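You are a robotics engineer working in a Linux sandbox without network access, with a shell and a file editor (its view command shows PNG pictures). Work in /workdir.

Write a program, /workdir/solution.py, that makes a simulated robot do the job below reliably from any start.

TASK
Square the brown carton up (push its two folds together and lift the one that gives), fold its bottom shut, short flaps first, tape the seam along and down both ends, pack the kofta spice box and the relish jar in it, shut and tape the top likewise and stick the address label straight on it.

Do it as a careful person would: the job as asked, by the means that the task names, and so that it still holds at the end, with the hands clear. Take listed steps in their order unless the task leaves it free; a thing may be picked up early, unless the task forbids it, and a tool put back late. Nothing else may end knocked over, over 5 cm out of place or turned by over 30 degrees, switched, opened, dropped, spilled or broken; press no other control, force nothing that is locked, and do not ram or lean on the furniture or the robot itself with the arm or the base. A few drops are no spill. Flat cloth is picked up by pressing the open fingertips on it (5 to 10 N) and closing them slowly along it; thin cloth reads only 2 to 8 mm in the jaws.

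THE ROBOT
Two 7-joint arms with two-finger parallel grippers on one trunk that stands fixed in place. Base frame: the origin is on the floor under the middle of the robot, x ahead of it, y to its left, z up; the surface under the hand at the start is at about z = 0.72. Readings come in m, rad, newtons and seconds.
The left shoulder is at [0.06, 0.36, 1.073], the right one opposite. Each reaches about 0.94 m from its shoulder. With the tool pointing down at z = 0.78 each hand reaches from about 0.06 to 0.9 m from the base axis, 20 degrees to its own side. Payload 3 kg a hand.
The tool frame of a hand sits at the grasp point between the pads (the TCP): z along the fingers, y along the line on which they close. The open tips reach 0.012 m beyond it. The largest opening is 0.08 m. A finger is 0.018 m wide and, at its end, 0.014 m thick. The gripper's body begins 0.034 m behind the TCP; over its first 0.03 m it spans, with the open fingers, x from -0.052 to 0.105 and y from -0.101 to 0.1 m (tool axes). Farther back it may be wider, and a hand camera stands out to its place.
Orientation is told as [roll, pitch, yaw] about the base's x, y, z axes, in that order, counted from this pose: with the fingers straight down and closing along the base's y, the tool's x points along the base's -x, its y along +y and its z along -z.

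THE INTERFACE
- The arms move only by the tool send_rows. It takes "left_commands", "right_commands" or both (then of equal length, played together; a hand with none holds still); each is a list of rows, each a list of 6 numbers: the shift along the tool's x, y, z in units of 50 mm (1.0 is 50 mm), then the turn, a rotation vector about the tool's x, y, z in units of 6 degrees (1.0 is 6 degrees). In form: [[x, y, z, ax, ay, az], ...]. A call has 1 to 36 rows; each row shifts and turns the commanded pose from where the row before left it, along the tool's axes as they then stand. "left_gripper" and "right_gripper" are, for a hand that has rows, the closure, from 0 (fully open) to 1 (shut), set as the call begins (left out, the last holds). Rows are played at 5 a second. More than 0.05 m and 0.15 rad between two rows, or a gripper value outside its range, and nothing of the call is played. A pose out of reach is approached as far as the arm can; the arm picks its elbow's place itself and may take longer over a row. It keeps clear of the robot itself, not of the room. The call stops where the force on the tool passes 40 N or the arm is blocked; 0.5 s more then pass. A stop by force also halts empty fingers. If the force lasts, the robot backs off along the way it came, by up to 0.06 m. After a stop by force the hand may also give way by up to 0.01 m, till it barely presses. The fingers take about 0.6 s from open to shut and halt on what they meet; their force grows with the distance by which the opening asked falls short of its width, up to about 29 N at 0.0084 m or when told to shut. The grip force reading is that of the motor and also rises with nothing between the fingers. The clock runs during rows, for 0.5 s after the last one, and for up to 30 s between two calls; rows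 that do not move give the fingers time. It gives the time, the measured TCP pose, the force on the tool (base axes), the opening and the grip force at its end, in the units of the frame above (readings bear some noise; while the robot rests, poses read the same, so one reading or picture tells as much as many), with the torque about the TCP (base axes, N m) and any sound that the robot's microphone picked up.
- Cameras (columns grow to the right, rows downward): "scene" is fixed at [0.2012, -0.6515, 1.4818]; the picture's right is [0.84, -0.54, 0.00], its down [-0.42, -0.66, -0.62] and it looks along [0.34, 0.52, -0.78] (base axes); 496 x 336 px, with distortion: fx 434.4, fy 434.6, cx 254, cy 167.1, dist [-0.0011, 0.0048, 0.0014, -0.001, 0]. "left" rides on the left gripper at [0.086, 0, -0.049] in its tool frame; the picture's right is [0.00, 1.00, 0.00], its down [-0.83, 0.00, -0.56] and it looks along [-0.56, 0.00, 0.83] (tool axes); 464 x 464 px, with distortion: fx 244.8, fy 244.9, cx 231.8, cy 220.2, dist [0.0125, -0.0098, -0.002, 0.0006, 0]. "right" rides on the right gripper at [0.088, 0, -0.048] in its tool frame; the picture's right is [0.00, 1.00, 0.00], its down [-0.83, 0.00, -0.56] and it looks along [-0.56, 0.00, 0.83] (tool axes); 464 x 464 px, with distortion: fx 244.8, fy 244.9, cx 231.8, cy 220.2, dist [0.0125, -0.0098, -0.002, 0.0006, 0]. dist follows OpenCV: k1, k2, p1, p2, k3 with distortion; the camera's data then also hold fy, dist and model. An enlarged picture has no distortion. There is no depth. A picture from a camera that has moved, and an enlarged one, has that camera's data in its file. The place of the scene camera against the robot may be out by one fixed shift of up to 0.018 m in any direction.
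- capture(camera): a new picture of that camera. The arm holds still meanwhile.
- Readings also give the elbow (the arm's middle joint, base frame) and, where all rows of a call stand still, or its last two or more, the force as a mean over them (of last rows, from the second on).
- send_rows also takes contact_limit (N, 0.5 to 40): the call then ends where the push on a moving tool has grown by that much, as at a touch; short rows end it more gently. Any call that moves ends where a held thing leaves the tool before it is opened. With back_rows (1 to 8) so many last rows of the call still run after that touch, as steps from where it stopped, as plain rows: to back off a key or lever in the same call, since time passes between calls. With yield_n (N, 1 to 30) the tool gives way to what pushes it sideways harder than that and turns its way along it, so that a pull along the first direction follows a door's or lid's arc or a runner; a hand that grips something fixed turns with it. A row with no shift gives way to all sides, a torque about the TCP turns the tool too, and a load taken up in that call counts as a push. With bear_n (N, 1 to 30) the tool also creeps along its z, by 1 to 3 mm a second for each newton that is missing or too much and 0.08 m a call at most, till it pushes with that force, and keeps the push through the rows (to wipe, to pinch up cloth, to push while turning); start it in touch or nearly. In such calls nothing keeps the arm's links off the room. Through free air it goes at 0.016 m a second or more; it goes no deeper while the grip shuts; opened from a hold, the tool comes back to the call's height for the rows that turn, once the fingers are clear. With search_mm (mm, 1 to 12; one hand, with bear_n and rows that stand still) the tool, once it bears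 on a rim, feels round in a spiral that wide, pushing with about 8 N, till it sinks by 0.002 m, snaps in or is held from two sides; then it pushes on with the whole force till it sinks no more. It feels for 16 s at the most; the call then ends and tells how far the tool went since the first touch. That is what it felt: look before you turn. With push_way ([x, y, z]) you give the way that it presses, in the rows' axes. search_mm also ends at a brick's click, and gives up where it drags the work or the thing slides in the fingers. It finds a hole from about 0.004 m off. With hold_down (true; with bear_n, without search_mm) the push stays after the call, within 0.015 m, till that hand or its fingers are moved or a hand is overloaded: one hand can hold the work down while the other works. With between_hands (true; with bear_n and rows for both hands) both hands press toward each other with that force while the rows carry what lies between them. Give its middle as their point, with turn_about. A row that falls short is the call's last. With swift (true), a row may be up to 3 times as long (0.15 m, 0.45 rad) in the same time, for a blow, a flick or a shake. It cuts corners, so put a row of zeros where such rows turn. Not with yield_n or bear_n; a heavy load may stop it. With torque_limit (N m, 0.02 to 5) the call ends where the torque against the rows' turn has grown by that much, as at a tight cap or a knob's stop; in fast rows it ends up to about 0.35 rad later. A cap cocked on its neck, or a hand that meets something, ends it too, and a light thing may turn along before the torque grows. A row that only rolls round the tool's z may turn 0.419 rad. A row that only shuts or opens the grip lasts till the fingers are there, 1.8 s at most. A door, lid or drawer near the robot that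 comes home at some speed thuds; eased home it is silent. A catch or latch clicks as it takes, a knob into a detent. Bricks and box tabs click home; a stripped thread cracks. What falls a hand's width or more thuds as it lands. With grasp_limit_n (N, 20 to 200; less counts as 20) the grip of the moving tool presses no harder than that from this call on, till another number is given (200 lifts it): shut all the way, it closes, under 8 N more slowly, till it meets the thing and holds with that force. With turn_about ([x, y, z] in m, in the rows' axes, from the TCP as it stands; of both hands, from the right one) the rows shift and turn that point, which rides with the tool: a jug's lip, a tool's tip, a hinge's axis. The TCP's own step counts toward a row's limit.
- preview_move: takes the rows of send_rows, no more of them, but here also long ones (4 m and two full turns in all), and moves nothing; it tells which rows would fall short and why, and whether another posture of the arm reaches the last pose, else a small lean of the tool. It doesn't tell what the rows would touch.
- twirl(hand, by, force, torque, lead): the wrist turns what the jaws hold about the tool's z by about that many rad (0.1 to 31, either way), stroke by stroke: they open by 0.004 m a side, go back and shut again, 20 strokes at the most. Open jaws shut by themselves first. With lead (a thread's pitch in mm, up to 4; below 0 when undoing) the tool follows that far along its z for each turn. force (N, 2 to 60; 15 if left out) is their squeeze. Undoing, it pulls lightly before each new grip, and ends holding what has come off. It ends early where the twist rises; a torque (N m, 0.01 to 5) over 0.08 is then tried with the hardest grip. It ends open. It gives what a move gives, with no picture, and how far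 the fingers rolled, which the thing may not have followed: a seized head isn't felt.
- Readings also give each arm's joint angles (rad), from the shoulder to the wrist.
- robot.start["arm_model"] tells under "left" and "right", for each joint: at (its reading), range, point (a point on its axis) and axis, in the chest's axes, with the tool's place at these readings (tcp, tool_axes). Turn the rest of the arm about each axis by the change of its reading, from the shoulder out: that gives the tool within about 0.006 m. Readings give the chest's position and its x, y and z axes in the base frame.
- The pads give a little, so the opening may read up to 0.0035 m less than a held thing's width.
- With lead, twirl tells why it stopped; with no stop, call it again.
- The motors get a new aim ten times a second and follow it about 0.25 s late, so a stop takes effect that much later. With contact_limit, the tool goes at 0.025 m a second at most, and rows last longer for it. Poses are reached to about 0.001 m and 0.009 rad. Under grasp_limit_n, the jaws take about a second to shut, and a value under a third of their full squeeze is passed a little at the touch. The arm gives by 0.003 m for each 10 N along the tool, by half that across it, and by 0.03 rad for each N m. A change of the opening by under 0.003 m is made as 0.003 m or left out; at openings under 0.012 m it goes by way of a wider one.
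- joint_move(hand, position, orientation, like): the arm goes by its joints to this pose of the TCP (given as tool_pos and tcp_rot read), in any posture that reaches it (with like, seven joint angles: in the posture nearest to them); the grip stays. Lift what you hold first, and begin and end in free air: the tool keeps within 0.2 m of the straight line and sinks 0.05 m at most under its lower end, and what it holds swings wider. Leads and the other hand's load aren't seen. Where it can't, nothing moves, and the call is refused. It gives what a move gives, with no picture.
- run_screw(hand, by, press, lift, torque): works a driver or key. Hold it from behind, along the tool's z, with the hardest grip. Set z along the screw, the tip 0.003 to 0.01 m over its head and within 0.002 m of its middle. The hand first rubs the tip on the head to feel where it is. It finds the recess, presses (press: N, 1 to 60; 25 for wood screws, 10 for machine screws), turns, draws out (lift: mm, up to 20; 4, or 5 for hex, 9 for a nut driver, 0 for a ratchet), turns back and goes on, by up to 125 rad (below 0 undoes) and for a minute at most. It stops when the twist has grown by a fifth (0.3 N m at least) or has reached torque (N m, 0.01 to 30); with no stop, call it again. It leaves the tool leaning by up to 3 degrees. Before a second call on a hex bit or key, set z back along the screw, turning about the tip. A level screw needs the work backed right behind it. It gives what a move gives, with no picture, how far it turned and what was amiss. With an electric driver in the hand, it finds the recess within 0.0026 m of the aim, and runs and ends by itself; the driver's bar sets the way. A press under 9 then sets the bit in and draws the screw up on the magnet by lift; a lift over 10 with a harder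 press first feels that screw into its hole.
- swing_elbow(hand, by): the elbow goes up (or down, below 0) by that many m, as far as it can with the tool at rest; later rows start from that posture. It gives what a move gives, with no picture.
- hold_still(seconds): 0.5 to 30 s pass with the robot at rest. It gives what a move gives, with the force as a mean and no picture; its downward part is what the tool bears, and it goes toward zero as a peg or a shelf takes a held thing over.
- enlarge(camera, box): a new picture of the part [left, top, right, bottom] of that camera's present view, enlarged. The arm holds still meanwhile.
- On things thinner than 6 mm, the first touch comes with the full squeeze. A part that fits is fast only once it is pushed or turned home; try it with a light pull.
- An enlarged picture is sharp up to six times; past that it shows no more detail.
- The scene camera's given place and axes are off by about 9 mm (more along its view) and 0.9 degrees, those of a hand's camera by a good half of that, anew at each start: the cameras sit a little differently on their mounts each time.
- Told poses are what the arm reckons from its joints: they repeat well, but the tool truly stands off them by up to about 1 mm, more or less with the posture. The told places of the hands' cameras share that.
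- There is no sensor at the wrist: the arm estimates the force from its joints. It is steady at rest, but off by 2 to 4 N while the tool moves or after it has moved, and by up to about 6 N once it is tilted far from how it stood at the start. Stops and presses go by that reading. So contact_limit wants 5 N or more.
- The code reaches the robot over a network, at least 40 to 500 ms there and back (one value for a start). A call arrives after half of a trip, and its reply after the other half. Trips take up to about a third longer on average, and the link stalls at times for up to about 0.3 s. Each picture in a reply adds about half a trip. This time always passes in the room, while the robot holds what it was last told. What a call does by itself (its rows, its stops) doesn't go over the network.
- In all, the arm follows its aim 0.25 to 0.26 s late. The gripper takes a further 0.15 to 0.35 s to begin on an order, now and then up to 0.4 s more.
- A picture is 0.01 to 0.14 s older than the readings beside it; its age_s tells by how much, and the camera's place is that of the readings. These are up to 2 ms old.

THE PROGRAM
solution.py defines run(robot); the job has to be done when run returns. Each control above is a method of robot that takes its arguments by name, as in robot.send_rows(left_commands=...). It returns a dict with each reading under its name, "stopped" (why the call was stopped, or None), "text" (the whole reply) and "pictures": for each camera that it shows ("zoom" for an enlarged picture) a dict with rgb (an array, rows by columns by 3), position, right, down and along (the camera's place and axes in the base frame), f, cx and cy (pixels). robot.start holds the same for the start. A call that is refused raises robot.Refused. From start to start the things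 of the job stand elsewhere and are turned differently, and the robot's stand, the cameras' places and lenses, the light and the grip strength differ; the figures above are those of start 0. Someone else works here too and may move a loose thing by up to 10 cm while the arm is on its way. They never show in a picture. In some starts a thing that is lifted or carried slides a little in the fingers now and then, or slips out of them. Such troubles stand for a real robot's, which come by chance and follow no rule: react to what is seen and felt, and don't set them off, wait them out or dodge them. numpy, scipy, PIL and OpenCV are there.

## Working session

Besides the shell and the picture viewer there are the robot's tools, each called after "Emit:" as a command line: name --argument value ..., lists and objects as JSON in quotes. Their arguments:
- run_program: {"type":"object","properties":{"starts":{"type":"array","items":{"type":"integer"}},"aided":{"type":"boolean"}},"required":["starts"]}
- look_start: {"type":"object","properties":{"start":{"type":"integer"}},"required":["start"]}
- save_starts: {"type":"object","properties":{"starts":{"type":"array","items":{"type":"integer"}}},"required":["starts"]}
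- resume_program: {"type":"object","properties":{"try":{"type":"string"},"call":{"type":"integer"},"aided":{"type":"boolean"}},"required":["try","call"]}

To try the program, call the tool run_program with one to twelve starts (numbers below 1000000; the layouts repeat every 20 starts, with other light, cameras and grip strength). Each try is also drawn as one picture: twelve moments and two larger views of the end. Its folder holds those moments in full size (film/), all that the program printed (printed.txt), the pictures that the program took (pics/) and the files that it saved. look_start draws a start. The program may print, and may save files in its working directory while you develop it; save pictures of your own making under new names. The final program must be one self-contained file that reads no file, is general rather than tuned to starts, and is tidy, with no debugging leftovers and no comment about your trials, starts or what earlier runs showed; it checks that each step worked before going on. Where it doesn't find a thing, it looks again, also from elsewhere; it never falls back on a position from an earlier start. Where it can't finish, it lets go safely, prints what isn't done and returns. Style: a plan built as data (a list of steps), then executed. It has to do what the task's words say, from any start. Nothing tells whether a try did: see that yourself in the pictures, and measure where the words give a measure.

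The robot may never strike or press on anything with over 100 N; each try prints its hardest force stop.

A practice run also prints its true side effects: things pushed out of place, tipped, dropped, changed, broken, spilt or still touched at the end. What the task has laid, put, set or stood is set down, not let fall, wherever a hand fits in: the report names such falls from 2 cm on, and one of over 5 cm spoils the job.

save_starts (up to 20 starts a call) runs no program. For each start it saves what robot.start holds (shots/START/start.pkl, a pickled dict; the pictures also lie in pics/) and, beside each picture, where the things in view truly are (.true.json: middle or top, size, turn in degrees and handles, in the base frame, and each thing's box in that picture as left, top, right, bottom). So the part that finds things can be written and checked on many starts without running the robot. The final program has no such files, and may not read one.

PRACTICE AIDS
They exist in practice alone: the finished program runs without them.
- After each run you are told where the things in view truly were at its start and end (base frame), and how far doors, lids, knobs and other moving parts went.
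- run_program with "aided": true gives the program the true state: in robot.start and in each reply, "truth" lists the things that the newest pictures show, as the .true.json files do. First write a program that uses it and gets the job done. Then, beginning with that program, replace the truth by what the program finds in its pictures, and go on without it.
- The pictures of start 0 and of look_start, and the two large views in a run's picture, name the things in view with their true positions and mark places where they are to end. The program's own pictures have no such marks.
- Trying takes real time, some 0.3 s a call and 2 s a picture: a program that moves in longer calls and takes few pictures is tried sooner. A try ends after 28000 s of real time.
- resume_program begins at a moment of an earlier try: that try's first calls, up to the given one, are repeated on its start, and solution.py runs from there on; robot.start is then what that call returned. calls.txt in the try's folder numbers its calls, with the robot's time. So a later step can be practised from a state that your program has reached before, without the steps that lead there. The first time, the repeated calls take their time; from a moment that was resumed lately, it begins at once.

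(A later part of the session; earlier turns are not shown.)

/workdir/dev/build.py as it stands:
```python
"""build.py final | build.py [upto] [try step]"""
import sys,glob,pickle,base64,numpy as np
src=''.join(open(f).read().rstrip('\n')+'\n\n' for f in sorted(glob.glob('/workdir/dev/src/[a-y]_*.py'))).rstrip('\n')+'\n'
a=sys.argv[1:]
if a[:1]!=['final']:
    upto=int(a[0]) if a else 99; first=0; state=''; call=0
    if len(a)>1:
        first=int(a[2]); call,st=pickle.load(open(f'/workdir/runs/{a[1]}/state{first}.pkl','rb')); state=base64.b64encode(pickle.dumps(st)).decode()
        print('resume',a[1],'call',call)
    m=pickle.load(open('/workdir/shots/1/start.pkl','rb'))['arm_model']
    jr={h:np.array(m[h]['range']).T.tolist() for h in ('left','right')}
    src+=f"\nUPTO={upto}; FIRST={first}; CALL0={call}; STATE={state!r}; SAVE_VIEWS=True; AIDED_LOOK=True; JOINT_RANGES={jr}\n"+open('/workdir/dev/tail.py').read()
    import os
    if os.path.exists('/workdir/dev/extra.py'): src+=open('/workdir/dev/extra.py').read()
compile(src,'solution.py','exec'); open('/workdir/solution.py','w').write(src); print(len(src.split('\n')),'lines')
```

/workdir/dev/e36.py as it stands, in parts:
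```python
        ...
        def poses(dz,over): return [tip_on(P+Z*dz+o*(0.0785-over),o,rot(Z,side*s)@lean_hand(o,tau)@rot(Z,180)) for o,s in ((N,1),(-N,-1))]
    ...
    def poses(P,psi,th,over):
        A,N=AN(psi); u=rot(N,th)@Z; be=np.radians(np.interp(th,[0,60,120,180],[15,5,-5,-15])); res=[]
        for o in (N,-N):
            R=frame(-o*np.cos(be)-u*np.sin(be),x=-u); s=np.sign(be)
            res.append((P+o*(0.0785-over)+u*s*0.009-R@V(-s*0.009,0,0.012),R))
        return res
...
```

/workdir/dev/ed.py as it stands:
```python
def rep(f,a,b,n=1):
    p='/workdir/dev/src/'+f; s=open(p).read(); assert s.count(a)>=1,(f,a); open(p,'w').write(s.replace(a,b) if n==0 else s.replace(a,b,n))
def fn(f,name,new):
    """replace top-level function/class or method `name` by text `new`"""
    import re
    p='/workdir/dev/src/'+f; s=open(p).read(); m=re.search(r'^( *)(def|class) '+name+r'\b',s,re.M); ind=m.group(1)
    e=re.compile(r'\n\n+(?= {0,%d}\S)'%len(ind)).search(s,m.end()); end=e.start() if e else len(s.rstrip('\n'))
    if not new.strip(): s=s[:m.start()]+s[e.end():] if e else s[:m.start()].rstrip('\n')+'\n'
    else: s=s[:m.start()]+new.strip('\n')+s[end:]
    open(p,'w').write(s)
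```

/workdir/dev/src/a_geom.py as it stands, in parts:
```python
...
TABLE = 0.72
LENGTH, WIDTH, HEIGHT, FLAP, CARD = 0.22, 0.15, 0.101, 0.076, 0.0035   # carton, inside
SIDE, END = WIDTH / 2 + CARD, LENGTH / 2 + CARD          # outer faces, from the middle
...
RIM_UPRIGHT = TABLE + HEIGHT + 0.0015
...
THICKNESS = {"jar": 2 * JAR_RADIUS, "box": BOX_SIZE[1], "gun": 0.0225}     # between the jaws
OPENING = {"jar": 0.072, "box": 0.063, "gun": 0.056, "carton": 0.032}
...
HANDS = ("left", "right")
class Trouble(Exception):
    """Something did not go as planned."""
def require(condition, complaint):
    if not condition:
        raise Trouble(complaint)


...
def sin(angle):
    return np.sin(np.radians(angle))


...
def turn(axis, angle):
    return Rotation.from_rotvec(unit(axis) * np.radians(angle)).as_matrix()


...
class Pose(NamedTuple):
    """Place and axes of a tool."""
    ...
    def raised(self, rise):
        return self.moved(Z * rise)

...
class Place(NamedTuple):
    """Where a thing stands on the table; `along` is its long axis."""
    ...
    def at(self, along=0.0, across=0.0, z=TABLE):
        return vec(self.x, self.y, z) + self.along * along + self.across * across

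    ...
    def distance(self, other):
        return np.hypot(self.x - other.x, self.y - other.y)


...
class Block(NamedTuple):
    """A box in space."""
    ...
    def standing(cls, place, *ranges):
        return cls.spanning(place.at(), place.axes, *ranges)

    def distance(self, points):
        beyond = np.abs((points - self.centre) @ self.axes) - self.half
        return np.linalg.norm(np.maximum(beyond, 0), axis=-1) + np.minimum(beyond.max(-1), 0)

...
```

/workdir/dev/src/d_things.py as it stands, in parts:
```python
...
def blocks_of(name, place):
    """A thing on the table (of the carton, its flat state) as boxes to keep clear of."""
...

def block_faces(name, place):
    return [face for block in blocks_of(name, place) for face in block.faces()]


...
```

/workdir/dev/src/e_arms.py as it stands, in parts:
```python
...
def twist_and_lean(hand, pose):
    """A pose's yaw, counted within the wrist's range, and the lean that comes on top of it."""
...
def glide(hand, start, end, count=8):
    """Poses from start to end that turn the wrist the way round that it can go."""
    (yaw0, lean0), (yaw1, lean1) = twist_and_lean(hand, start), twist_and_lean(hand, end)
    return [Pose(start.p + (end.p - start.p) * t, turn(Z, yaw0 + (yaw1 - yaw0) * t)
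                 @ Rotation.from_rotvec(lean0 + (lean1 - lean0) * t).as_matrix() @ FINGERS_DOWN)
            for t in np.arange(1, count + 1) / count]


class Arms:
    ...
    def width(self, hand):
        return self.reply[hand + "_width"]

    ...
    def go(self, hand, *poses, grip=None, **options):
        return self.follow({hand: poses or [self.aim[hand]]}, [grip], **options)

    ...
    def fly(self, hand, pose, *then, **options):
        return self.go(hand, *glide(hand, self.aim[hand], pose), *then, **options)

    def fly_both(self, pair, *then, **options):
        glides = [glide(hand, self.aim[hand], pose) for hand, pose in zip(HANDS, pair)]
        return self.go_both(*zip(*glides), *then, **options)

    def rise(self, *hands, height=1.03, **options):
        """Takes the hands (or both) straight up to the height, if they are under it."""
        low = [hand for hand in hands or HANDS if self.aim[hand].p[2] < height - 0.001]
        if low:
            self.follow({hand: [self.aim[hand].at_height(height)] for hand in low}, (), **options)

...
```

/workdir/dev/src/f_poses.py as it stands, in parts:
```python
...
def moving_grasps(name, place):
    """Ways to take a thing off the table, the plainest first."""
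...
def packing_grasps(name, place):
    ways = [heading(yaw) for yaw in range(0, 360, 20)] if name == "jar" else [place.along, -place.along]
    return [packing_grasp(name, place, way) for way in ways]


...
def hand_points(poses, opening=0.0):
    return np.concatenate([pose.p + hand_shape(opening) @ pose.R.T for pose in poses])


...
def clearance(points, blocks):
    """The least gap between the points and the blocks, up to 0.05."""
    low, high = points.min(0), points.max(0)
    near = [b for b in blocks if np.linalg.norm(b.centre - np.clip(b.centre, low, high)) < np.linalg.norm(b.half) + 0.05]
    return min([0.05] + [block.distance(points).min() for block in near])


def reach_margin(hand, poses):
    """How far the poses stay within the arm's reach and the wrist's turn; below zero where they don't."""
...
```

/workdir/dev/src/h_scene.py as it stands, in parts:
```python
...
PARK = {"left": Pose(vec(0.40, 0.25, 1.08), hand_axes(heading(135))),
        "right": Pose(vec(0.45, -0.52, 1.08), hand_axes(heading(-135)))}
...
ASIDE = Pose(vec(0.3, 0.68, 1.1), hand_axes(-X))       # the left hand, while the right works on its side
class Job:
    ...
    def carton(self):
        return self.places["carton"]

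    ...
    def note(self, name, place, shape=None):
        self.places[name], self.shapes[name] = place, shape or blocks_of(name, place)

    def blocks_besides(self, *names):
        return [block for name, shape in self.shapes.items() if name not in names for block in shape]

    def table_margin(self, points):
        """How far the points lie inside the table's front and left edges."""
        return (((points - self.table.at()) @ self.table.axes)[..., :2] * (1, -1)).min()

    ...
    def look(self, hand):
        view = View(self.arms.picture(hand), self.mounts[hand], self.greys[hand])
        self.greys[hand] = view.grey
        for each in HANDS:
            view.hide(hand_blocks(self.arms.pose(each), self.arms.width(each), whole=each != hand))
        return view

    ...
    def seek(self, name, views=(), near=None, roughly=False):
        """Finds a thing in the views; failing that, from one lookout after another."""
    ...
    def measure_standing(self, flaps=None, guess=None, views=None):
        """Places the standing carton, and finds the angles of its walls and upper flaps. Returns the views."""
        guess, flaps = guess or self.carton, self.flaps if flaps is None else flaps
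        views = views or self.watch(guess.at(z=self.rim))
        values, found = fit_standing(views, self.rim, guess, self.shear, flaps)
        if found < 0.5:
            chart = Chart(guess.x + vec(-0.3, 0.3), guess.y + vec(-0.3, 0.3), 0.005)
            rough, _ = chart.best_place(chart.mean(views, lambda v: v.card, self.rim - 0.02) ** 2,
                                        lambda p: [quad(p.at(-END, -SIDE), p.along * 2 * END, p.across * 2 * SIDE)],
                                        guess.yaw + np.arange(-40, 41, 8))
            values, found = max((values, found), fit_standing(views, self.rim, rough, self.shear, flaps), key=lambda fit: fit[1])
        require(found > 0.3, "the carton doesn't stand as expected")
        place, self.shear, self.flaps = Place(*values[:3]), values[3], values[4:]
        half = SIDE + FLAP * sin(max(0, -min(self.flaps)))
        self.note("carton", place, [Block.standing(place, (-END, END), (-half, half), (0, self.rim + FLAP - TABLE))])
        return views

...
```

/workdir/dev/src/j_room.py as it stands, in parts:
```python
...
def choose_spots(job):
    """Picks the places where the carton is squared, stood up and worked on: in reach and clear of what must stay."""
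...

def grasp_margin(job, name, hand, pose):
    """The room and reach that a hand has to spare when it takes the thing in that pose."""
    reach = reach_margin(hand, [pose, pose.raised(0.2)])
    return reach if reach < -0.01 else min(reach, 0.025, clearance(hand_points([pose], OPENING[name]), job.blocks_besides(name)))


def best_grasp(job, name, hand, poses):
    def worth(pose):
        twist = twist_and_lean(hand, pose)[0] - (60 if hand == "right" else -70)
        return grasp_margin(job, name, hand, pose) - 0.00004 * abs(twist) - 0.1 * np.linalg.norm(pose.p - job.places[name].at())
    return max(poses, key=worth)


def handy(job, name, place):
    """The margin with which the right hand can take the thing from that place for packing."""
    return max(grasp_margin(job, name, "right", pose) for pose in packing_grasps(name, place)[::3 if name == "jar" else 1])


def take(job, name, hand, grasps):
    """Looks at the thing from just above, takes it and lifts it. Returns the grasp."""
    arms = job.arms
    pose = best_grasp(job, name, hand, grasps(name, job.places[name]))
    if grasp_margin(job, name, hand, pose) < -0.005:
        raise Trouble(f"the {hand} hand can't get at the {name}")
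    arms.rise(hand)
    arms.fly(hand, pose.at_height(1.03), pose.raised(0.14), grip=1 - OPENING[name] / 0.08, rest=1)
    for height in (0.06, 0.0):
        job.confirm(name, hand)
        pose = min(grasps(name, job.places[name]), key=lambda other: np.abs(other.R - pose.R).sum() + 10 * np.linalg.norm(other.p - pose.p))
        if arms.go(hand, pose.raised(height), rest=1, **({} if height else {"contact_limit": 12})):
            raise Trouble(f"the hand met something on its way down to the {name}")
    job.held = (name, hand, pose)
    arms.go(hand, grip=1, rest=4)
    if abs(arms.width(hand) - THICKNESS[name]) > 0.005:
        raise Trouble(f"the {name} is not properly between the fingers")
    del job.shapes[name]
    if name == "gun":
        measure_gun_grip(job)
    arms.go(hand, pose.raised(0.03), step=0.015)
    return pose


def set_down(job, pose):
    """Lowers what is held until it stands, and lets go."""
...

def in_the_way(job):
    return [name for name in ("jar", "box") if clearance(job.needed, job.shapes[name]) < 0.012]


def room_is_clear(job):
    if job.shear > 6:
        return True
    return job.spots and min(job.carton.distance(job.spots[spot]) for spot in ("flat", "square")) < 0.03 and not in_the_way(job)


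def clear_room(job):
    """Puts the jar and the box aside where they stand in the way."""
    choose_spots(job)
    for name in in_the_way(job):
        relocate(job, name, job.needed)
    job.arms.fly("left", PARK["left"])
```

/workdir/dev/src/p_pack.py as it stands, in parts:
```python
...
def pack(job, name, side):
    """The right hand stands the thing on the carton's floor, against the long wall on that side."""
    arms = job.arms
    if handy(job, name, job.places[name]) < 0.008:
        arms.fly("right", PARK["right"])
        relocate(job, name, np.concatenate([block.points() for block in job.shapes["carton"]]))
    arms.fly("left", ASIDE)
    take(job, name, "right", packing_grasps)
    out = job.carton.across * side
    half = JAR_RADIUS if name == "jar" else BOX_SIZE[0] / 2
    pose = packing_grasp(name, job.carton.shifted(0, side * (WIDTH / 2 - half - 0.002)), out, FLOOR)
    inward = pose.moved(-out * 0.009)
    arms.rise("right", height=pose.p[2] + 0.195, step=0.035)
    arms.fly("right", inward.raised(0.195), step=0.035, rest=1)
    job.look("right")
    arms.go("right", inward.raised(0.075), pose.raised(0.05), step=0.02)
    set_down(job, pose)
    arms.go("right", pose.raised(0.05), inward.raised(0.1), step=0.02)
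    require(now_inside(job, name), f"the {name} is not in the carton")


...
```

View /tmp/m.png

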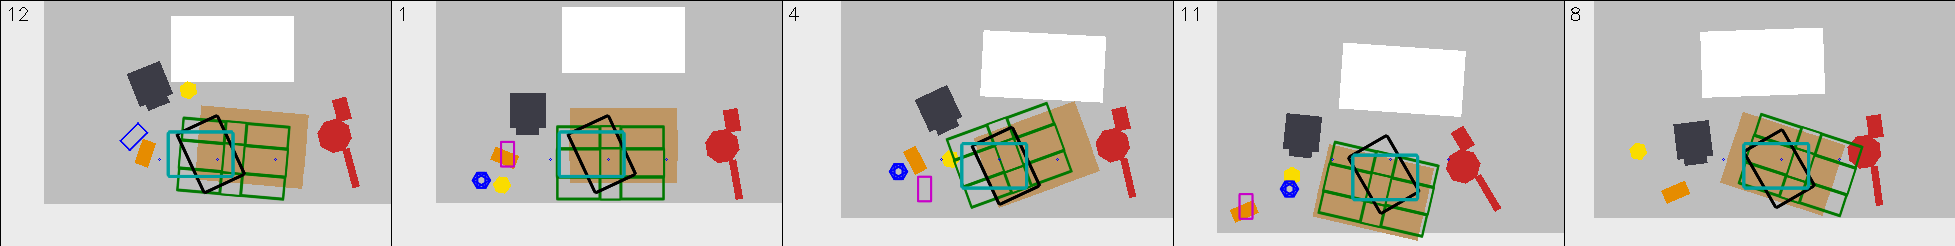

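```bash
cd /workdir/dev; python - <<'EOF'
from ed import *
fn('j_room.py','grasp_margin','''
def grasp_margin(name, hand, pose, blocks):
    """The room and reach that a hand has to spare when it takes the thing in that pose."""
    reach = reach_margin(hand, [pose, pose.raised(0.2)])
    return reach if reach < -0.01 else min(reach, 0.025, clearance(hand_points([pose], OPENING[name]), blocks))
''')
fn('j_room.py','best_grasp','''
def best_grasp(job, name, hand, poses):
    """The easiest of the poses, and its margin."""
    margins = [grasp_margin(name, hand, pose, job.blocks_besides(name)) for pose in poses]
    efforts = [0.00004 * abs(twist_and_lean(hand, pose)[0] - (60 if hand == "right" else -70))
               + 0.1 * np.linalg.norm(pose.p - job.places[name].at()) for pose in poses]
    best = np.argmax(np.subtract(margins, efforts))
    return poses[best], margins[best]
''')
fn('j_room.py','handy','''
def handy(job, name, place):
    """The margin with which the right hand can take the thing from that place when the carton stands open."""
    blocks = job.blocks_besides(name, "box", "carton") + [standing_block(job.carton if job.rim else job.spots["work"], RIM_UPRIGHT, 50)]
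    return max(grasp_margin(name, "right", pose, blocks) for pose in packing_grasps(name, place)[::2 if name == "jar" else 1])
''')
rep('j_room.py','''    pose = best_grasp(job, name, hand, grasps(name, job.places[name]))
    if grasp_margin(job, name, hand, pose) < -0.005:
        raise Trouble(f"the {hand} hand can't get at the {name}")
    arms.rise(hand)
''','''    pose, margin = best_grasp(job, name, hand, grasps(name, job.places[name]))
    require(margin > -0.008, f"the {hand} hand can't get at the {name}")
    arms.rise(hand)
''')
rep('j_room.py','''        if arms.go(hand, pose.raised(height), rest=1, **({} if height else {"contact_limit": 12})):
            raise Trouble(f"the hand met something on its way down to the {name}")
''','''        touched = arms.go(hand, pose.raised(height), rest=1, **({} if height else {"contact_limit": 12}))
        require(not touched, f"the hand met something on its way down to the {name}")
''')
rep('j_room.py','''    if abs(arms.width(hand) - THICKNESS[name]) > 0.005:
        raise Trouble(f"the {name} is not properly between the fingers")
    del job.shapes[name]
''','''    del job.shapes[name]
    require(abs(arms.width(hand) - THICKNESS[name]) < 0.007, f"the {name} is not properly between the fingers")
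''')
fn('j_room.py','relocate','''
def relocate(job, name):
    """Moves the jar or the box out of the way, if possible to where the right hand gets at it."""
    arms, others = job.arms, job.blocks_besides(name)
    fellow = job.places["box" if name == "jar" else "jar"]

    def freedom(place):
        points = np.concatenate([block.points(0.03) for block in blocks_of(name, place)])
        return min(clearance(job.needed, blocks_of(name, place)), clearance(points, others), job.table_margin(points) - 0.02,
                   place.distance(fellow) - 0.13, 0.025)

    def releases(spot):
        turns = [turn(Z, spot.yaw - start.yaw + yaw) for yaw in range(0, 360, 60 if name == "jar" else 180)]
        return [Pose(spot.at() + T @ (grasp.p - start.at()), T @ grasp.R) for T in turns]

    def worth(spot):
        room = max(grasp_margin(name, hand, pose, others) for pose in releases(spot))
        return 3 * min(room, 0.012) + np.clip(handy(job, name, spot), 0, 0.02) - 0.02 * spot.distance(start)

    spots = [Place(*p) for p in product(np.arange(0.34, 0.72, 0.03), np.arange(0.0, 0.46, 0.03), (0,) if name == "jar" else (0, 45, 90, 135))]
    spots = [spot for spot in spots if freedom(spot) > 0.02] or [max(spots, key=freedom)]
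    hand = max(HANDS, key=lambda hand: min(best_grasp(job, name, hand, moving_grasps(name, job.places[name]))[1], 0.006))
    arms.rise()
    arms.fly_both([PARK["left"] if hand == "left" else ASIDE, PARK["right"]])
    grasp = take(job, name, hand, moving_grasps)
    start = job.places[name]
    spot = max(spots, key=worth)
    pose, _ = best_grasp(job, name, hand, releases(spot))
    lift = 0.095 if clearance(hand_points(glide(hand, grasp, pose), 0.08) + Z * 0.04, job.shapes["carton"]) > 0.01 else 0.21
    arms.go(hand, grasp.raised(lift), step=0.03)
    arms.fly(hand, pose.raised(lift), step=0.035)
    job.places[name] = spot
    set_down(job, pose)
    arms.go(hand, pose.raised(0.14), rest=1)
    job.seek(name, [job.look(hand)], near=spot)
    arms.rise(hand)
''')
fn('j_room.py','in_the_way','''
def misplaced(job, name):
    """Whether the thing stands in the way, or where it can't be taken for packing."""
    in_the_way = not job.rim and clearance(job.needed, job.shapes[name]) < 0.012
    return in_the_way or handy(job, name, job.places[name]) < 0.006


def arrange(job, name):
    """Moves the thing if it is misplaced; before the box, the jar if that stands close to it."""
    if name == "box" and misplaced(job, "box") and job.places["jar"].distance(job.places["box"]) < 0.125:
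        relocate(job, "jar")
    if misplaced(job, name):
        relocate(job, name)
''')
fn('j_room.py','room_is_clear','''
def room_is_clear(job):
    planned = job.spots and min(job.carton.distance(job.spots[spot]) for spot in ("flat", "square")) < 0.03
    return job.shear > 6 or planned and min(clearance(job.needed, job.shapes[name]) for name in ("jar", "box")) > 0.006
''')
fn('j_room.py','clear_room','''
def clear_room(job):
    """Decides where the work is to be done, and puts the jar and the box aside where needed."""
    choose_spots(job)
    arrange(job, "jar")
    arrange(job, "box")
    job.arms.fly_both([PARK[hand] for hand in HANDS])
''')
rep('p_pack.py','''    if handy(job, name, job.places[name]) < 0.008:
        arms.fly("right", PARK["right"])
        relocate(job, name, np.concatenate([block.points() for block in job.shapes["carton"]]))
''','''    arrange(job, name)
''')
rep('h_scene.py','''        half = SIDE + FLAP * sin(max(0, -min(self.flaps)))
        self.note("carton", place, [Block.standing(place, (-END, END), (-half, half), (0, self.rim + FLAP - TABLE))])
''','''        self.note("carton", place, [standing_block(place, self.rim, -min(self.flaps))])
''')
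rep('d_things.py','def block_faces(','''def standing_block(place, rim, splay):
    half = SIDE + FLAP * sin(max(0, splay))
    return Block.standing(place, (-END, END), (-half, half), (0, rim + FLAP - TABLE))


def block_faces(''')
EOF
for g in "0 1 2 3 4 5 6 7 8 9" "10 11 12 13 14 15 16 17 18 19"; do (OMP_NUM_THREADS=1 timeout 560 python dry.py nokin $g > /tmp/dry_${g%% *}.txt 2>&1 &) ; done; sleep 100; cat /tmp/dry_0.txt /tmp/dry_10.txt | grep -v "^ *File\|^    \|Traceback" | sed -E 's/ slide.*moves/ moves/' | tr '\n' ';' | cut -c1-1500
```

```text
0 moves 1 t=695s cpu 5 ;1 moves 2 t=686s cpu 6 ;2 moves 1 t=667s cpu 5 ;3 moves 1 t=663s cpu 6 ;4 moves 1 t=669s cpu 5 ;5 moves 1 t=669s cpu 3 ;6 moves 1 t=662s cpu 3 ;7 moves 1 t=661s cpu 4 ;8 moves 0 t=636s cpu 4 ;9 moves 1 t=661s cpu 5 ;10 moves 2 t=685s cpu 6 ;11 moves 2 t=686s cpu 6 ;12 moves 2 t=710s cpu 5 ;13 moves 1 t=662s cpu 3 ;14 moves 1 t=661s cpu 3 ;15 moves 2 t=683s cpu 4 ;16 moves 1 t=667s cpu 6 ;17 moves 2 t=691s cpu 6 ;18 moves 1 t=659s cpu 5 ;19 moves 1 t=662s cpu 4 ;
```

```bash
cd /workdir/dev; python build.py
```

```text
1909 lines
```

Emit:
run_program --starts '[22,23,28,31]' --aided true

```text
start 22: the program ran to its end; ended at 1010 s after 436 calls; force stops 0; side effects: none; picture: runs/080_start22/film.png
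truly, at the start (base frame, m): brown carton middle [0.513, -0.157, 0.722], turned -107.0 degrees; kofta spice box middle [0.416, 0.185, 0.74], turned -137.0 degrees; brown carton inside top [0.47, -0.145, 0.798], turned -107.0 degrees; relish jar middle [0.461, 0.05, 0.752], turned -33.0 degrees; address label middle [0.609, 0.102, 0.795], turned -112.0 degrees; brown carton back top flap middle [0.555, -0.326, 0.731], turned to 0.0 degrees (shut 90.0, open 0.0); brown carton back wall middle [0.47, -0.301, 0.731], turned to 178.0 degrees (shut 90.0, open 0.0); brown carton right wall middle [0.46, -0.335, 0.724], turned to 2.0 degrees (shut 90.0, open 0.0); brown carton front top flap middle [0.598, -0.183, 0.722], turned to 0.0 degrees (shut 90.0, open 0.0); brown carton left top flap middle [0.604, -0.148, 0.728], turned to 0.0 degrees (shut 90.0, open 0.0); brown carton left wall middle [0.523, -0.124, 0.728], turned to 2.0 degrees (shut 90.0, open 0.0); brown carton back bottom flap middle [0.385, -0.276, 0.731], turned to 0.0 degrees (shut 90.0, open 0.0); brown carton right bottom flap middle [0.379, -0.311, 0.724], turned to -0.0 degrees (shut 90.0, open 0.0); brown carton front bottom flap middle [0.428, -0.132, 0.722], turned to 0.0 degrees (shut 90.0, open 0.0); brown carton left bottom flap middle [0.442, -0.1, 0.728], turned to 0.0 degrees (shut 90.0, open 0.0); label feeder middle [0.634, 0.093, 0.757], turned -112.0 degrees
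truly, at the end (base frame, m): brown carton middle [0.448, -0.1, 0.772], turned 29.0 degrees; address label middle [0.462, -0.146, 0.825], turned -60.0 degrees; brown carton left top flap middle [0.422, -0.201, 0.819], turned to 90.0 degrees (shut 90.0, open 0.0); brown carton front top flap middle [0.466, -0.134, 0.823], turned to 90.3 degrees (shut 90.0, open 0.0); brown carton left wall middle [0.39, -0.221, 0.772], turned to 88.3 degrees (shut 90.0, open 0.0); brown carton back top flap middle [0.508, -0.199, 0.823], turned to 90.1 degrees (shut 90.0, open 0.0); brown carton right top flap middle [0.552, -0.131, 0.819], turned to 90.0 degrees (shut 90.0, open 0.0); brown carton back wall middle [0.526, -0.232, 0.772], turned to 91.7 degrees (shut 90.0, open 0.0); brown carton right wall middle [0.585, -0.111, 0.772], turned to 88.3 degrees (shut 90.0, open 0.0); label feeder middle [0.634, 0.092, 0.757], turned -111.0 degrees; red tape gun middle [0.545, -0.469, 0.749], turned -7.0 degrees; leaflet middle [0.842, -0.198, 0.853], turned -91.0 degrees
truly, parts that move: brown carton back top flap turns from 90 (shut) to 0 (open) degrees: 0 at the start, -100.3 to 90.5 on the way, 90.1 at the end; brown carton back wall turns from 90 (shut) to 0 (open) degrees: 178 at the start, 45 to 178 on the way, 91.7 at the end; brown carton right wall turns from 90 (shut) to 0 (open) degrees: 2 at the start, 2 to 135 on the way, 88.3 at the end; brown carton front top flap turns from 90 (shut) to 0 (open) degrees: 0 at the start, -98.9 to 90.3 on the way, 90.3 at the end; brown carton left top flap turns from 90 (shut) to 0 (open) degrees: 0 at the start, 0 to 116.7 on the way, 90 at the end; brown carton left wall turns from 90 (shut) to 0 (open) degrees: 2 at the start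, 2 to 135 on the way, 88.3 at the end; brown carton back bottom flap turns from 90 (shut) to 0 (open) degrees: 0 at the start, -14.7 to 90.5 on the way, 90 at the end; brown carton right bottom flap turns from 90 (shut) to 0 (open) degrees: -0 at the start, -0 to 117.5 on the way, 89.7 at the end
Trouble on trying to tape the bottom: the tape doesn't lie as it should
Trouble on trying to tape the bottom: stopped in row 7 (right hand): the held thing left the tool; the command
Trouble on trying to pack the relish jar: stopped in row 4 (right hand): the held thing left the tool; the com
Trouble on trying to stick the label on: left hand out of reach, approached as far as the arm can: row 1 (row 
Stopped, as left hand out of reach, approached as far as the arm can: row 1 (row 1: the arm would meet the oth

start 23: the program ran to its end; ended at 844 s after 366 calls; force stops 0; side effects: none; picture: runs/080_start23/film.png
truly, at the start (base frame, m): brown carton middle [0.559, -0.137, 0.722], turned -120.0 degrees; kofta spice box middle [0.331, 0.099, 0.74], turned -86.0 degrees; brown carton inside top [0.521, -0.114, 0.798], turned -120.0 degrees; relish jar middle [0.464, 0.093, 0.752], turned 173.0 degrees; address label middle [0.595, 0.13, 0.795], turned -90.0 degrees; brown carton back top flap middle [0.56, -0.311, 0.731], turned to 0.0 degrees (shut 90.0, open 0.0); label feeder middle [0.621, 0.13, 0.757], turned -90.0 degrees; brown carton back wall middle [0.484, -0.266, 0.731], turned to 178.0 degrees (shut 90.0, open 0.0); brown carton front top flap middle [0.636, -0.182, 0.722], turned to 0.0 degrees (shut 90.0, open 0.0); brown carton left top flap middle [0.65, -0.149, 0.728], turned to 0.0 degrees (shut 90.0, open 0.0); leaflet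 middle [0.849, -0.2, 0.853], turned -90.0 degrees; brown carton left wall middle [0.577, -0.107, 0.728], turned to 2.0 degrees (shut 90.0, open 0.0); brown carton back bottom flap middle [0.407, -0.221, 0.731], turned to 0.0 degrees (shut 90.0, open 0.0); brown carton right bottom flap middle [0.393, -0.254, 0.724], turned to -0.0 degrees (shut 90.0, open 0.0); brown carton front bottom flap middle [0.483, -0.092, 0.722], turned to 0.0 degrees (shut 90.0, open 0.0); brown carton left bottom flap middle [0.504, -0.064, 0.728], turned to 0.0 degrees (shut 90.0, open 0.0)
truly, at the end (base frame, m): brown carton middle [0.313, -0.194, 0.772], turned 31.0 degrees; address label middle [0.326, -0.233, 0.826], turned -59.0 degrees; brown carton back top flap middle [0.377, -0.29, 0.823], turned to 90.1 degrees (shut 90.0, open 0.0); brown carton right top flap middle [0.418, -0.221, 0.819], turned to 90.0 degrees (shut 90.0, open 0.0); brown carton back wall middle [0.397, -0.322, 0.772], turned to 92.1 degrees (shut 90.0, open 0.0); brown carton front top flap middle [0.332, -0.226, 0.823], turned to 90.3 degrees (shut 90.0, open 0.0); brown carton left top flap middle [0.291, -0.295, 0.819], turned to 90.0 degrees (shut 90.0, open 0.0); brown carton right wall middle [0.45, -0.2, 0.772], turned to 87.9 degrees (shut 90.0, open 0.0); brown carton left wall middle [0.259, -0.316, 0.772], turned to 87.9 degrees (shut 90.0, open 0.0); red tape gun middle [0.465, -0.55, 0.749], turned 13.0 degrees; brown carton front bottom flap middle [0.332, -0.226, 0.722], turned to 90.0 degrees (shut 90.0, open 0.0); label feeder middle [0.621, 0.13, 0.757], turned -90.0 degrees; leaflet middle [0.849, -0.2, 0.853], turned -90.0 degrees
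truly, parts that move: brown carton back top flap turns from 90 (shut) to 0 (open) degrees: 0 at the start, -101.6 to 90.5 on the way, 90.1 at the end; brown carton back wall turns from 90 (shut) to 0 (open) degrees: 178 at the start, 45 to 178 on the way, 92.1 at the end; brown carton front top flap turns from 90 (shut) to 0 (open) degrees: 0 at the start, -99.5 to 90.3 on the way, 90.3 at the end; brown carton left top flap turns from 90 (shut) to 0 (open) degrees: 0 at the start, 0 to 125.3 on the way, 90 at the end; brown carton left wall turns from 90 (shut) to 0 (open) degrees: 2 at the start, 2 to 135 on the way, 87.9 at the end; brown carton back bottom flap turns from 90 (shut) to 0 (open) degrees: 0 at the start, -14.5 to 90.5 on the way, 90 at the end; brown carton right bottom flap turns from 90 (shut) to 0 (open) degrees: -0 at the start, -0 to 115.3 on the way, 89.7 at the end; brown carton front bottom flap turns from 90 (shut) to 0 (open) degrees: 0 at the start, -2.4 to 90.3 on the way, 90 at the end
Trouble on trying to pack the spice box: the box is not where it was
Trouble on trying to stick the label on: the carton doesn't stand as expected
Stopped, as the carton doesn't stand as expected. Not done: stick the label on

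start 28: the program ran to its end; ended at 1180 s after 462 calls; force stops 2, the hardest at 52 N; side effects: none; picture: runs/080_start28/film.png
truly, at the start (base frame, m): brown carton middle [0.51, -0.131, 0.722], turned -108.0 degrees; kofta spice box middle [0.389, 0.166, 0.74], turned -67.0 degrees; brown carton inside top [0.467, -0.117, 0.798], turned -108.0 degrees; relish jar middle [0.53, 0.296, 0.752], turned -72.0 degrees; address label middle [0.543, 0.103, 0.795], turned -83.0 degrees; brown carton back top flap middle [0.547, -0.302, 0.731], turned to 0.0 degrees (shut 90.0, open 0.0); brown carton front top flap middle [0.594, -0.159, 0.722], turned to 0.0 degrees (shut 90.0, open 0.0); brown carton left top flap middle [0.602, -0.125, 0.728], turned to 0.0 degrees (shut 90.0, open 0.0); brown carton back wall middle [0.463, -0.274, 0.731], turned to 178.0 degrees (shut 90.0, open 0.0); leaflet middle [0.82, -0.134, 0.853], turned -88.0 degrees; brown carton left wall middle [0.521, -0.098, 0.728], turned to 2.0 degrees (shut 90.0, open 0.0); brown carton back bottom flap middle [0.379, -0.246, 0.731], turned to 0.0 degrees (shut 90.0, open 0.0); brown carton front bottom flap middle [0.425, -0.104, 0.722], turned to 0.0 degrees (shut 90.0, open 0.0); brown carton left bottom flap middle [0.44, -0.072, 0.728], turned to 0.0 degrees (shut 90.0, open 0.0); red tape gun middle [0.494, -0.498, 0.749], turned 8.0 degrees; label feeder middle [0.569, 0.106, 0.757], turned -83.0 degrees
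truly, at the end (base frame, m): brown carton middle [0.258, -0.2, 0.772], turned 29.0 degrees; address label middle [0.543, 0.103, 0.795], turned -83.0 degrees; brown carton back top flap middle [0.318, -0.299, 0.823], turned to 90.0 degrees (shut 90.0, open 0.0); brown carton right top flap middle [0.362, -0.231, 0.819], turned to 89.7 degrees (shut 90.0, open 0.0); brown carton front top flap middle [0.276, -0.234, 0.823], turned to 90.0 degrees (shut 90.0, open 0.0); brown carton back wall middle [0.337, -0.332, 0.772], turned to 91.7 degrees (shut 90.0, open 0.0); brown carton left top flap middle [0.233, -0.302, 0.819], turned to 89.7 degrees (shut 90.0, open 0.0); brown carton right wall middle [0.395, -0.211, 0.772], turned to 88.3 degrees (shut 90.0, open 0.0); brown carton left wall middle [0.2, -0.321, 0.772], turned to 88.3 degrees (shut 90.0, open 0.0); red tape gun middle [0.498, -0.525, 0.749], turned 8.0 degrees; label feeder middle [0.569, 0.106, 0.757], turned -83.0 degrees
truly, parts that move: brown carton back top flap turns from 90 (shut) to 0 (open) degrees: 0 at the start, -99.5 to 90.5 on the way, 90 at the end; brown carton front top flap turns from 90 (shut) to 0 (open) degrees: 0 at the start, -99.7 to 90.3 on the way, 90 at the end; brown carton left top flap turns from 90 (shut) to 0 (open) degrees: 0 at the start, -0.1 to 122.1 on the way, 89.7 at the end; brown carton back wall turns from 90 (shut) to 0 (open) degrees: 178 at the start, 45 to 178 on the way, 91.7 at the end; brown carton left wall turns from 90 (shut) to 0 (open) degrees: 2 at the start, 2 to 135 on the way, 88.3 at the end; brown carton back bottom flap turns from 90 (shut) to 0 (open) degrees: 0 at the start, -18.2 to 90.4 on the way, 90 at the end; brown carton front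 bottom flap turns from 90 (shut) to 0 (open) degrees: 0 at the start, -2.3 to 90.3 on the way, 90 at the end; brown carton left bottom flap turns from 90 (shut) to 0 (open) degrees: 0 at the start, 0 to 109.4 on the way, 89.7 at the end
Trouble on trying to tape the bottom: the gun is not where it was
Trouble on trying to raise the top's long flaps: left hand out of reach, approached as far as the arm can: row
Trouble on trying to tape the top: stopped in row 13 (right hand): the force on the tool passed its limit at 5
Trouble on trying to tape the top: the tape doesn't lie as it should
Trouble on trying to tape the top: the tape doesn't lie as it should
Trouble on trying to tape the top: stopped in row 11 (right hand): the force on the tool passed its limit at 4
Stopped, as the carton doesn't stand as expected. Not done: tape the top; stick the label on

start 31: the program ran to its end; ended at 415 s after 189 calls; force stops 1, the hardest at 56 N; side effects: none; picture: runs/080_start31/film.png
truly, at the start (base frame, m): brown carton middle [0.405, -0.066, 0.722], turned -103.0 degrees; kofta spice box middle [0.323, 0.307, 0.74], turned 113.0 degrees; brown carton inside top [0.361, -0.056, 0.798], turned -103.0 degrees; relish jar middle [0.445, 0.141, 0.752], turned 89.0 degrees; address label middle [0.568, 0.109, 0.795], turned -96.0 degrees; brown carton front top flap middle [0.491, -0.087, 0.722], turned to 0.0 degrees (shut 90.0, open 0.0); brown carton left top flap middle [0.496, -0.052, 0.728], turned to 0.0 degrees (shut 90.0, open 0.0); brown carton back top flap middle [0.456, -0.233, 0.731], turned to 0.0 degrees (shut 90.0, open 0.0); brown carton left wall middle [0.413, -0.032, 0.728], turned to 2.0 degrees (shut 90.0, open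 0.0); brown carton right top flap middle [0.444, -0.266, 0.724], turned to -0.0 degrees (shut 90.0, open 0.0); brown carton back wall middle [0.37, -0.212, 0.731], turned to 178.0 degrees (shut 90.0, open 0.0); leaflet middle [0.761, -0.238, 0.853], turned -94.0 degrees; brown carton right wall middle [0.362, -0.246, 0.724], turned to 2.0 degrees (shut 90.0, open 0.0); brown carton left bottom flap middle [0.33, -0.012, 0.728], turned to 0.0 degrees (shut 90.0, open 0.0); brown carton front bottom flap middle [0.318, -0.046, 0.722], turned to 0.0 degrees (shut 90.0, open 0.0); label feeder middle [0.594, 0.106, 0.757], turned -96.0 degrees
truly, at the end (base frame, m): brown carton middle [0.267, -0.277, 0.846], turned -165.0 degrees; kofta spice box middle [0.341, 0.299, 0.74], turned -180.0 degrees; brown carton inside top [0.287, -0.351, 0.891], turned -165.0 degrees; relish jar middle [0.395, 0.154, 0.752], turned 89.0 degrees; address label middle [0.568, 0.109, 0.795], turned -96.0 degrees; brown carton front bottom flap middle [0.277, -0.313, 0.897], turned to 89.6 degrees (shut 90.0, open 0.0); brown carton back bottom flap middle [0.291, -0.39, 0.897], turned to 89.9 degrees (shut 90.0, open 0.0); brown carton right bottom flap middle [0.213, -0.372, 0.893], turned to 89.7 degrees (shut 90.0, open 0.0); brown carton back wall middle [0.301, -0.426, 0.846], turned to 92.6 degrees (shut 90.0, open 0.0); brown carton left bottom flap middle [0.355, -0.331, 0.893], turned to 89.7 degrees (shut 90.0, open 0.0); brown carton right wall middle [0.176, -0.381, 0.846], turned to 87.4 degrees (shut 90.0, open 0.0); brown carton left wall middle [0.392, -0.323, 0.846], turned to 87.4 degrees (shut 90.0, open 0.0); brown carton front top flap middle [0.267, -0.276, 0.758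], turned to -1.4 degrees (shut 90.0, open 0.0); brown carton back top flap middle [0.301, -0.426, 0.758], turned to 1.5 degrees (shut 90.0, open 0.0); brown carton right top flap middle [0.177, -0.38, 0.762], turned to 1.5 degrees (shut 90.0, open 0.0); brown carton left top flap middle [0.392, -0.323, 0.762], turned to -0.1 degrees (shut 90.0, open 0.0)
truly, parts that move: brown carton front top flap turns from 90 (shut) to 0 (open) degrees: 0 at the start, -1.9 to 2.3 on the way, -1.4 at the end; brown carton left top flap turns from 90 (shut) to 0 (open) degrees: 0 at the start, -0.1 to 0 on the way, -0.1 at the end; brown carton back top flap turns from 90 (shut) to 0 (open) degrees: 0 at the start, 0 to 4.7 on the way, 1.5 at the end; brown carton left wall turns from 90 (shut) to 0 (open) degrees: 2 at the start, 2 to 135 on the way, 87.4 at the end; brown carton right top flap turns from 90 (shut) to 0 (open) degrees: -0 at the start, -0 to 3.5 on the way, 1.5 at the end; brown carton back wall turns from 90 (shut) to 0 (open) degrees: 178 at the start, 45 to 178 on the way, 92.6 at the end; brown carton right wall turns from 90 (shut) to 0 (open) degrees: 2 at the start, 2 to 135 on the way, 87.4 at the end; brown carton left bottom flap turns from 90 (shut) to 0 (open) degrees: 0 at the start, 0 to 117.4 on the way, 89.7 at the end
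Trouble on trying to stand it bottom up: left hand out of reach, approached as far as the arm can: row 11 (row
Trouble on trying to tape the bottom: stopped in row 12 (right hand): the force on the tool passed its limit a
Trouble on trying to tape the bottom: left hand out of reach, approached as far as the arm can: row 14 (row 14
Stopped, as left hand out of reach, approached as far as the arm can: row 7 (row 7: the arm would meet the oth
```

```bash
cd /workdir/dev; python sm.py -v
```

```text
080_start22 last 18 | c 448 -100 772 y29 t90 w88 t 90 90 90 90
    3:w79 b 0 0 0 0 t 0 0 0 0 / 4:w72 b 0 0 0 0 t 0 0 1 0 / 5:w88 b 60 62 0 -1 t 0 0 0 -0 / 7:w88 b 88 89 43 53 t 0 0 1 2 / 8:w87 t 0 0 1 1 / 10:w88 t 0 0 -50 -51 / 13:w88 t 0 62 -50 -51 / 14:w87 t 61 62 -50 -50 / 15:w88 t 61 62 -16 -16 / 16:w88 t 88 88 39 48 / 17:w88 t 90 90 90 90
     8 rouble("the tape doesn't lie as it should") 45
     8/181 order:713 STOP the held thing left the tool; the commanded p
     8 rouble('stopped in row 7 (right hand): the held thing left the tool; the commanded pose is now the
     12/293 order:713 STOP the held thing left the tool; the commanded p
     12 rouble('stopped in row 4 (right hand): the held thing left the tool; the commanded pose is now the
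     18/431 order:713 reach
     18 rouble('left hand out of reach, approached as far as the arm can: row 1 (row 1: the arm would meet
     18/432 order:713 reach
     18/434 order:713 reach
     18/436 order:713 reach
     limits  forces 2R27@order:713
080_start23 last 18 | c 313 -194 772 y31 t90 w88 t 90 90 90 90
    3:w79 b 0 0 0 0 t 0 0 0 0 / 4:w72 b 0 0 0 -4 t 0 0 1 -0 / 5:w87 b 59 60 -1 -6 t 0 0 0 0 / 7:w88 b 88 89 43 52 t 0 0 1 2 / 8:w87 t 0 0 1 1 / 10:w87 t 0 0 -51 -52 / 13:w87 t 0 63 -51 -52 / 14:w87 t 66 62 -50 -52 / 15:w88 t 66 62 -17 -18 / 16:w88 t 88 88 39 48 / 17:w88 t 90 90 90 90
     11 rouble('the box is not where it was') 1093
     18 rouble("the carton doesn't stand as expected") 45
     limits  forces 18R26@order:713
080_start28 last 17 | c 258 -200 772 y29 t90 w88 t 90 90 90 90
    3:w79 b 0 0 0 0 t 0 0 0 0 / 4:w77 b 0 0 0 -10 t 0 0 1 0 / 5:w87 b 58 61 0 -12 t 0 0 1 0 / 7:w88 b 88 89 42 52 t 0 0 1 2 / 8:w87 t 0 0 1 1 / 10:w88 t 0 0 -51 -51 / 13:w88 t 0 62 -51 -51 / 14:w88 t 65 62 -51 -51 / 15:w88 t 65 62 -16 -16 / 16:w88 t 88 88 39 49 / 17:w88 t 90 90 90 90
     2/25 order:713 *gun 486 -530 749 y3 t0
     8 rouble('the gun is not where it was') 1093
     15/248 order:713 reach
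     15 rouble('left hand out of reach, approached as far as the arm can: row 12 (row 12: the arm would me
     17/308 order:713 STOP the force on the tool passed its limit at 52 
     17 rouble('stopped in row 13 (right hand): the force on the tool passed its limit at 52 N (the readin
     17 rouble("the tape doesn't lie as it should") 45
     17 rouble("the tape doesn't lie as it should") 45
     17/450 order:713 STOP the force on the tool passed its limit at 44 
     17 rouble('stopped in row 11 (right hand): the force on the tool passed its limit at 44 N (the readin
     limits  forces 17R36@order:713
080_start31 last 8 | c 267 -277 846 y-165 t90 w87 t 0 2 -1 2
    3:w79 b 0 0 0 0 t 0 0 0 0 / 4:w71 b 0 0 0 0 t 0 0 1 0 / 5:w89 b 61 62 0 0 t 0 0 1 0 / 7:w88 b 88 89 44 53 t 0 0 2 2 / 8:w87 t 0 2 -1 2
     4/80 order:713 reach
     4 rouble('left hand out of reach, approached as far as the arm can: row 11 (row 11: the arm would me
     8/173 order:713 STOP the force on the tool passed its limit at 56 
     8 rouble('stopped in row 12 (right hand): the force on the tool passed its limit at 56 N (the readin
     8/187 order:713 reach
     8 rouble('left hand out of reach, approached as far as the arm can: row 14 (row 14: the arm would me
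     8/188 order:713 reach
     limits  forces 2R29@order:713
```

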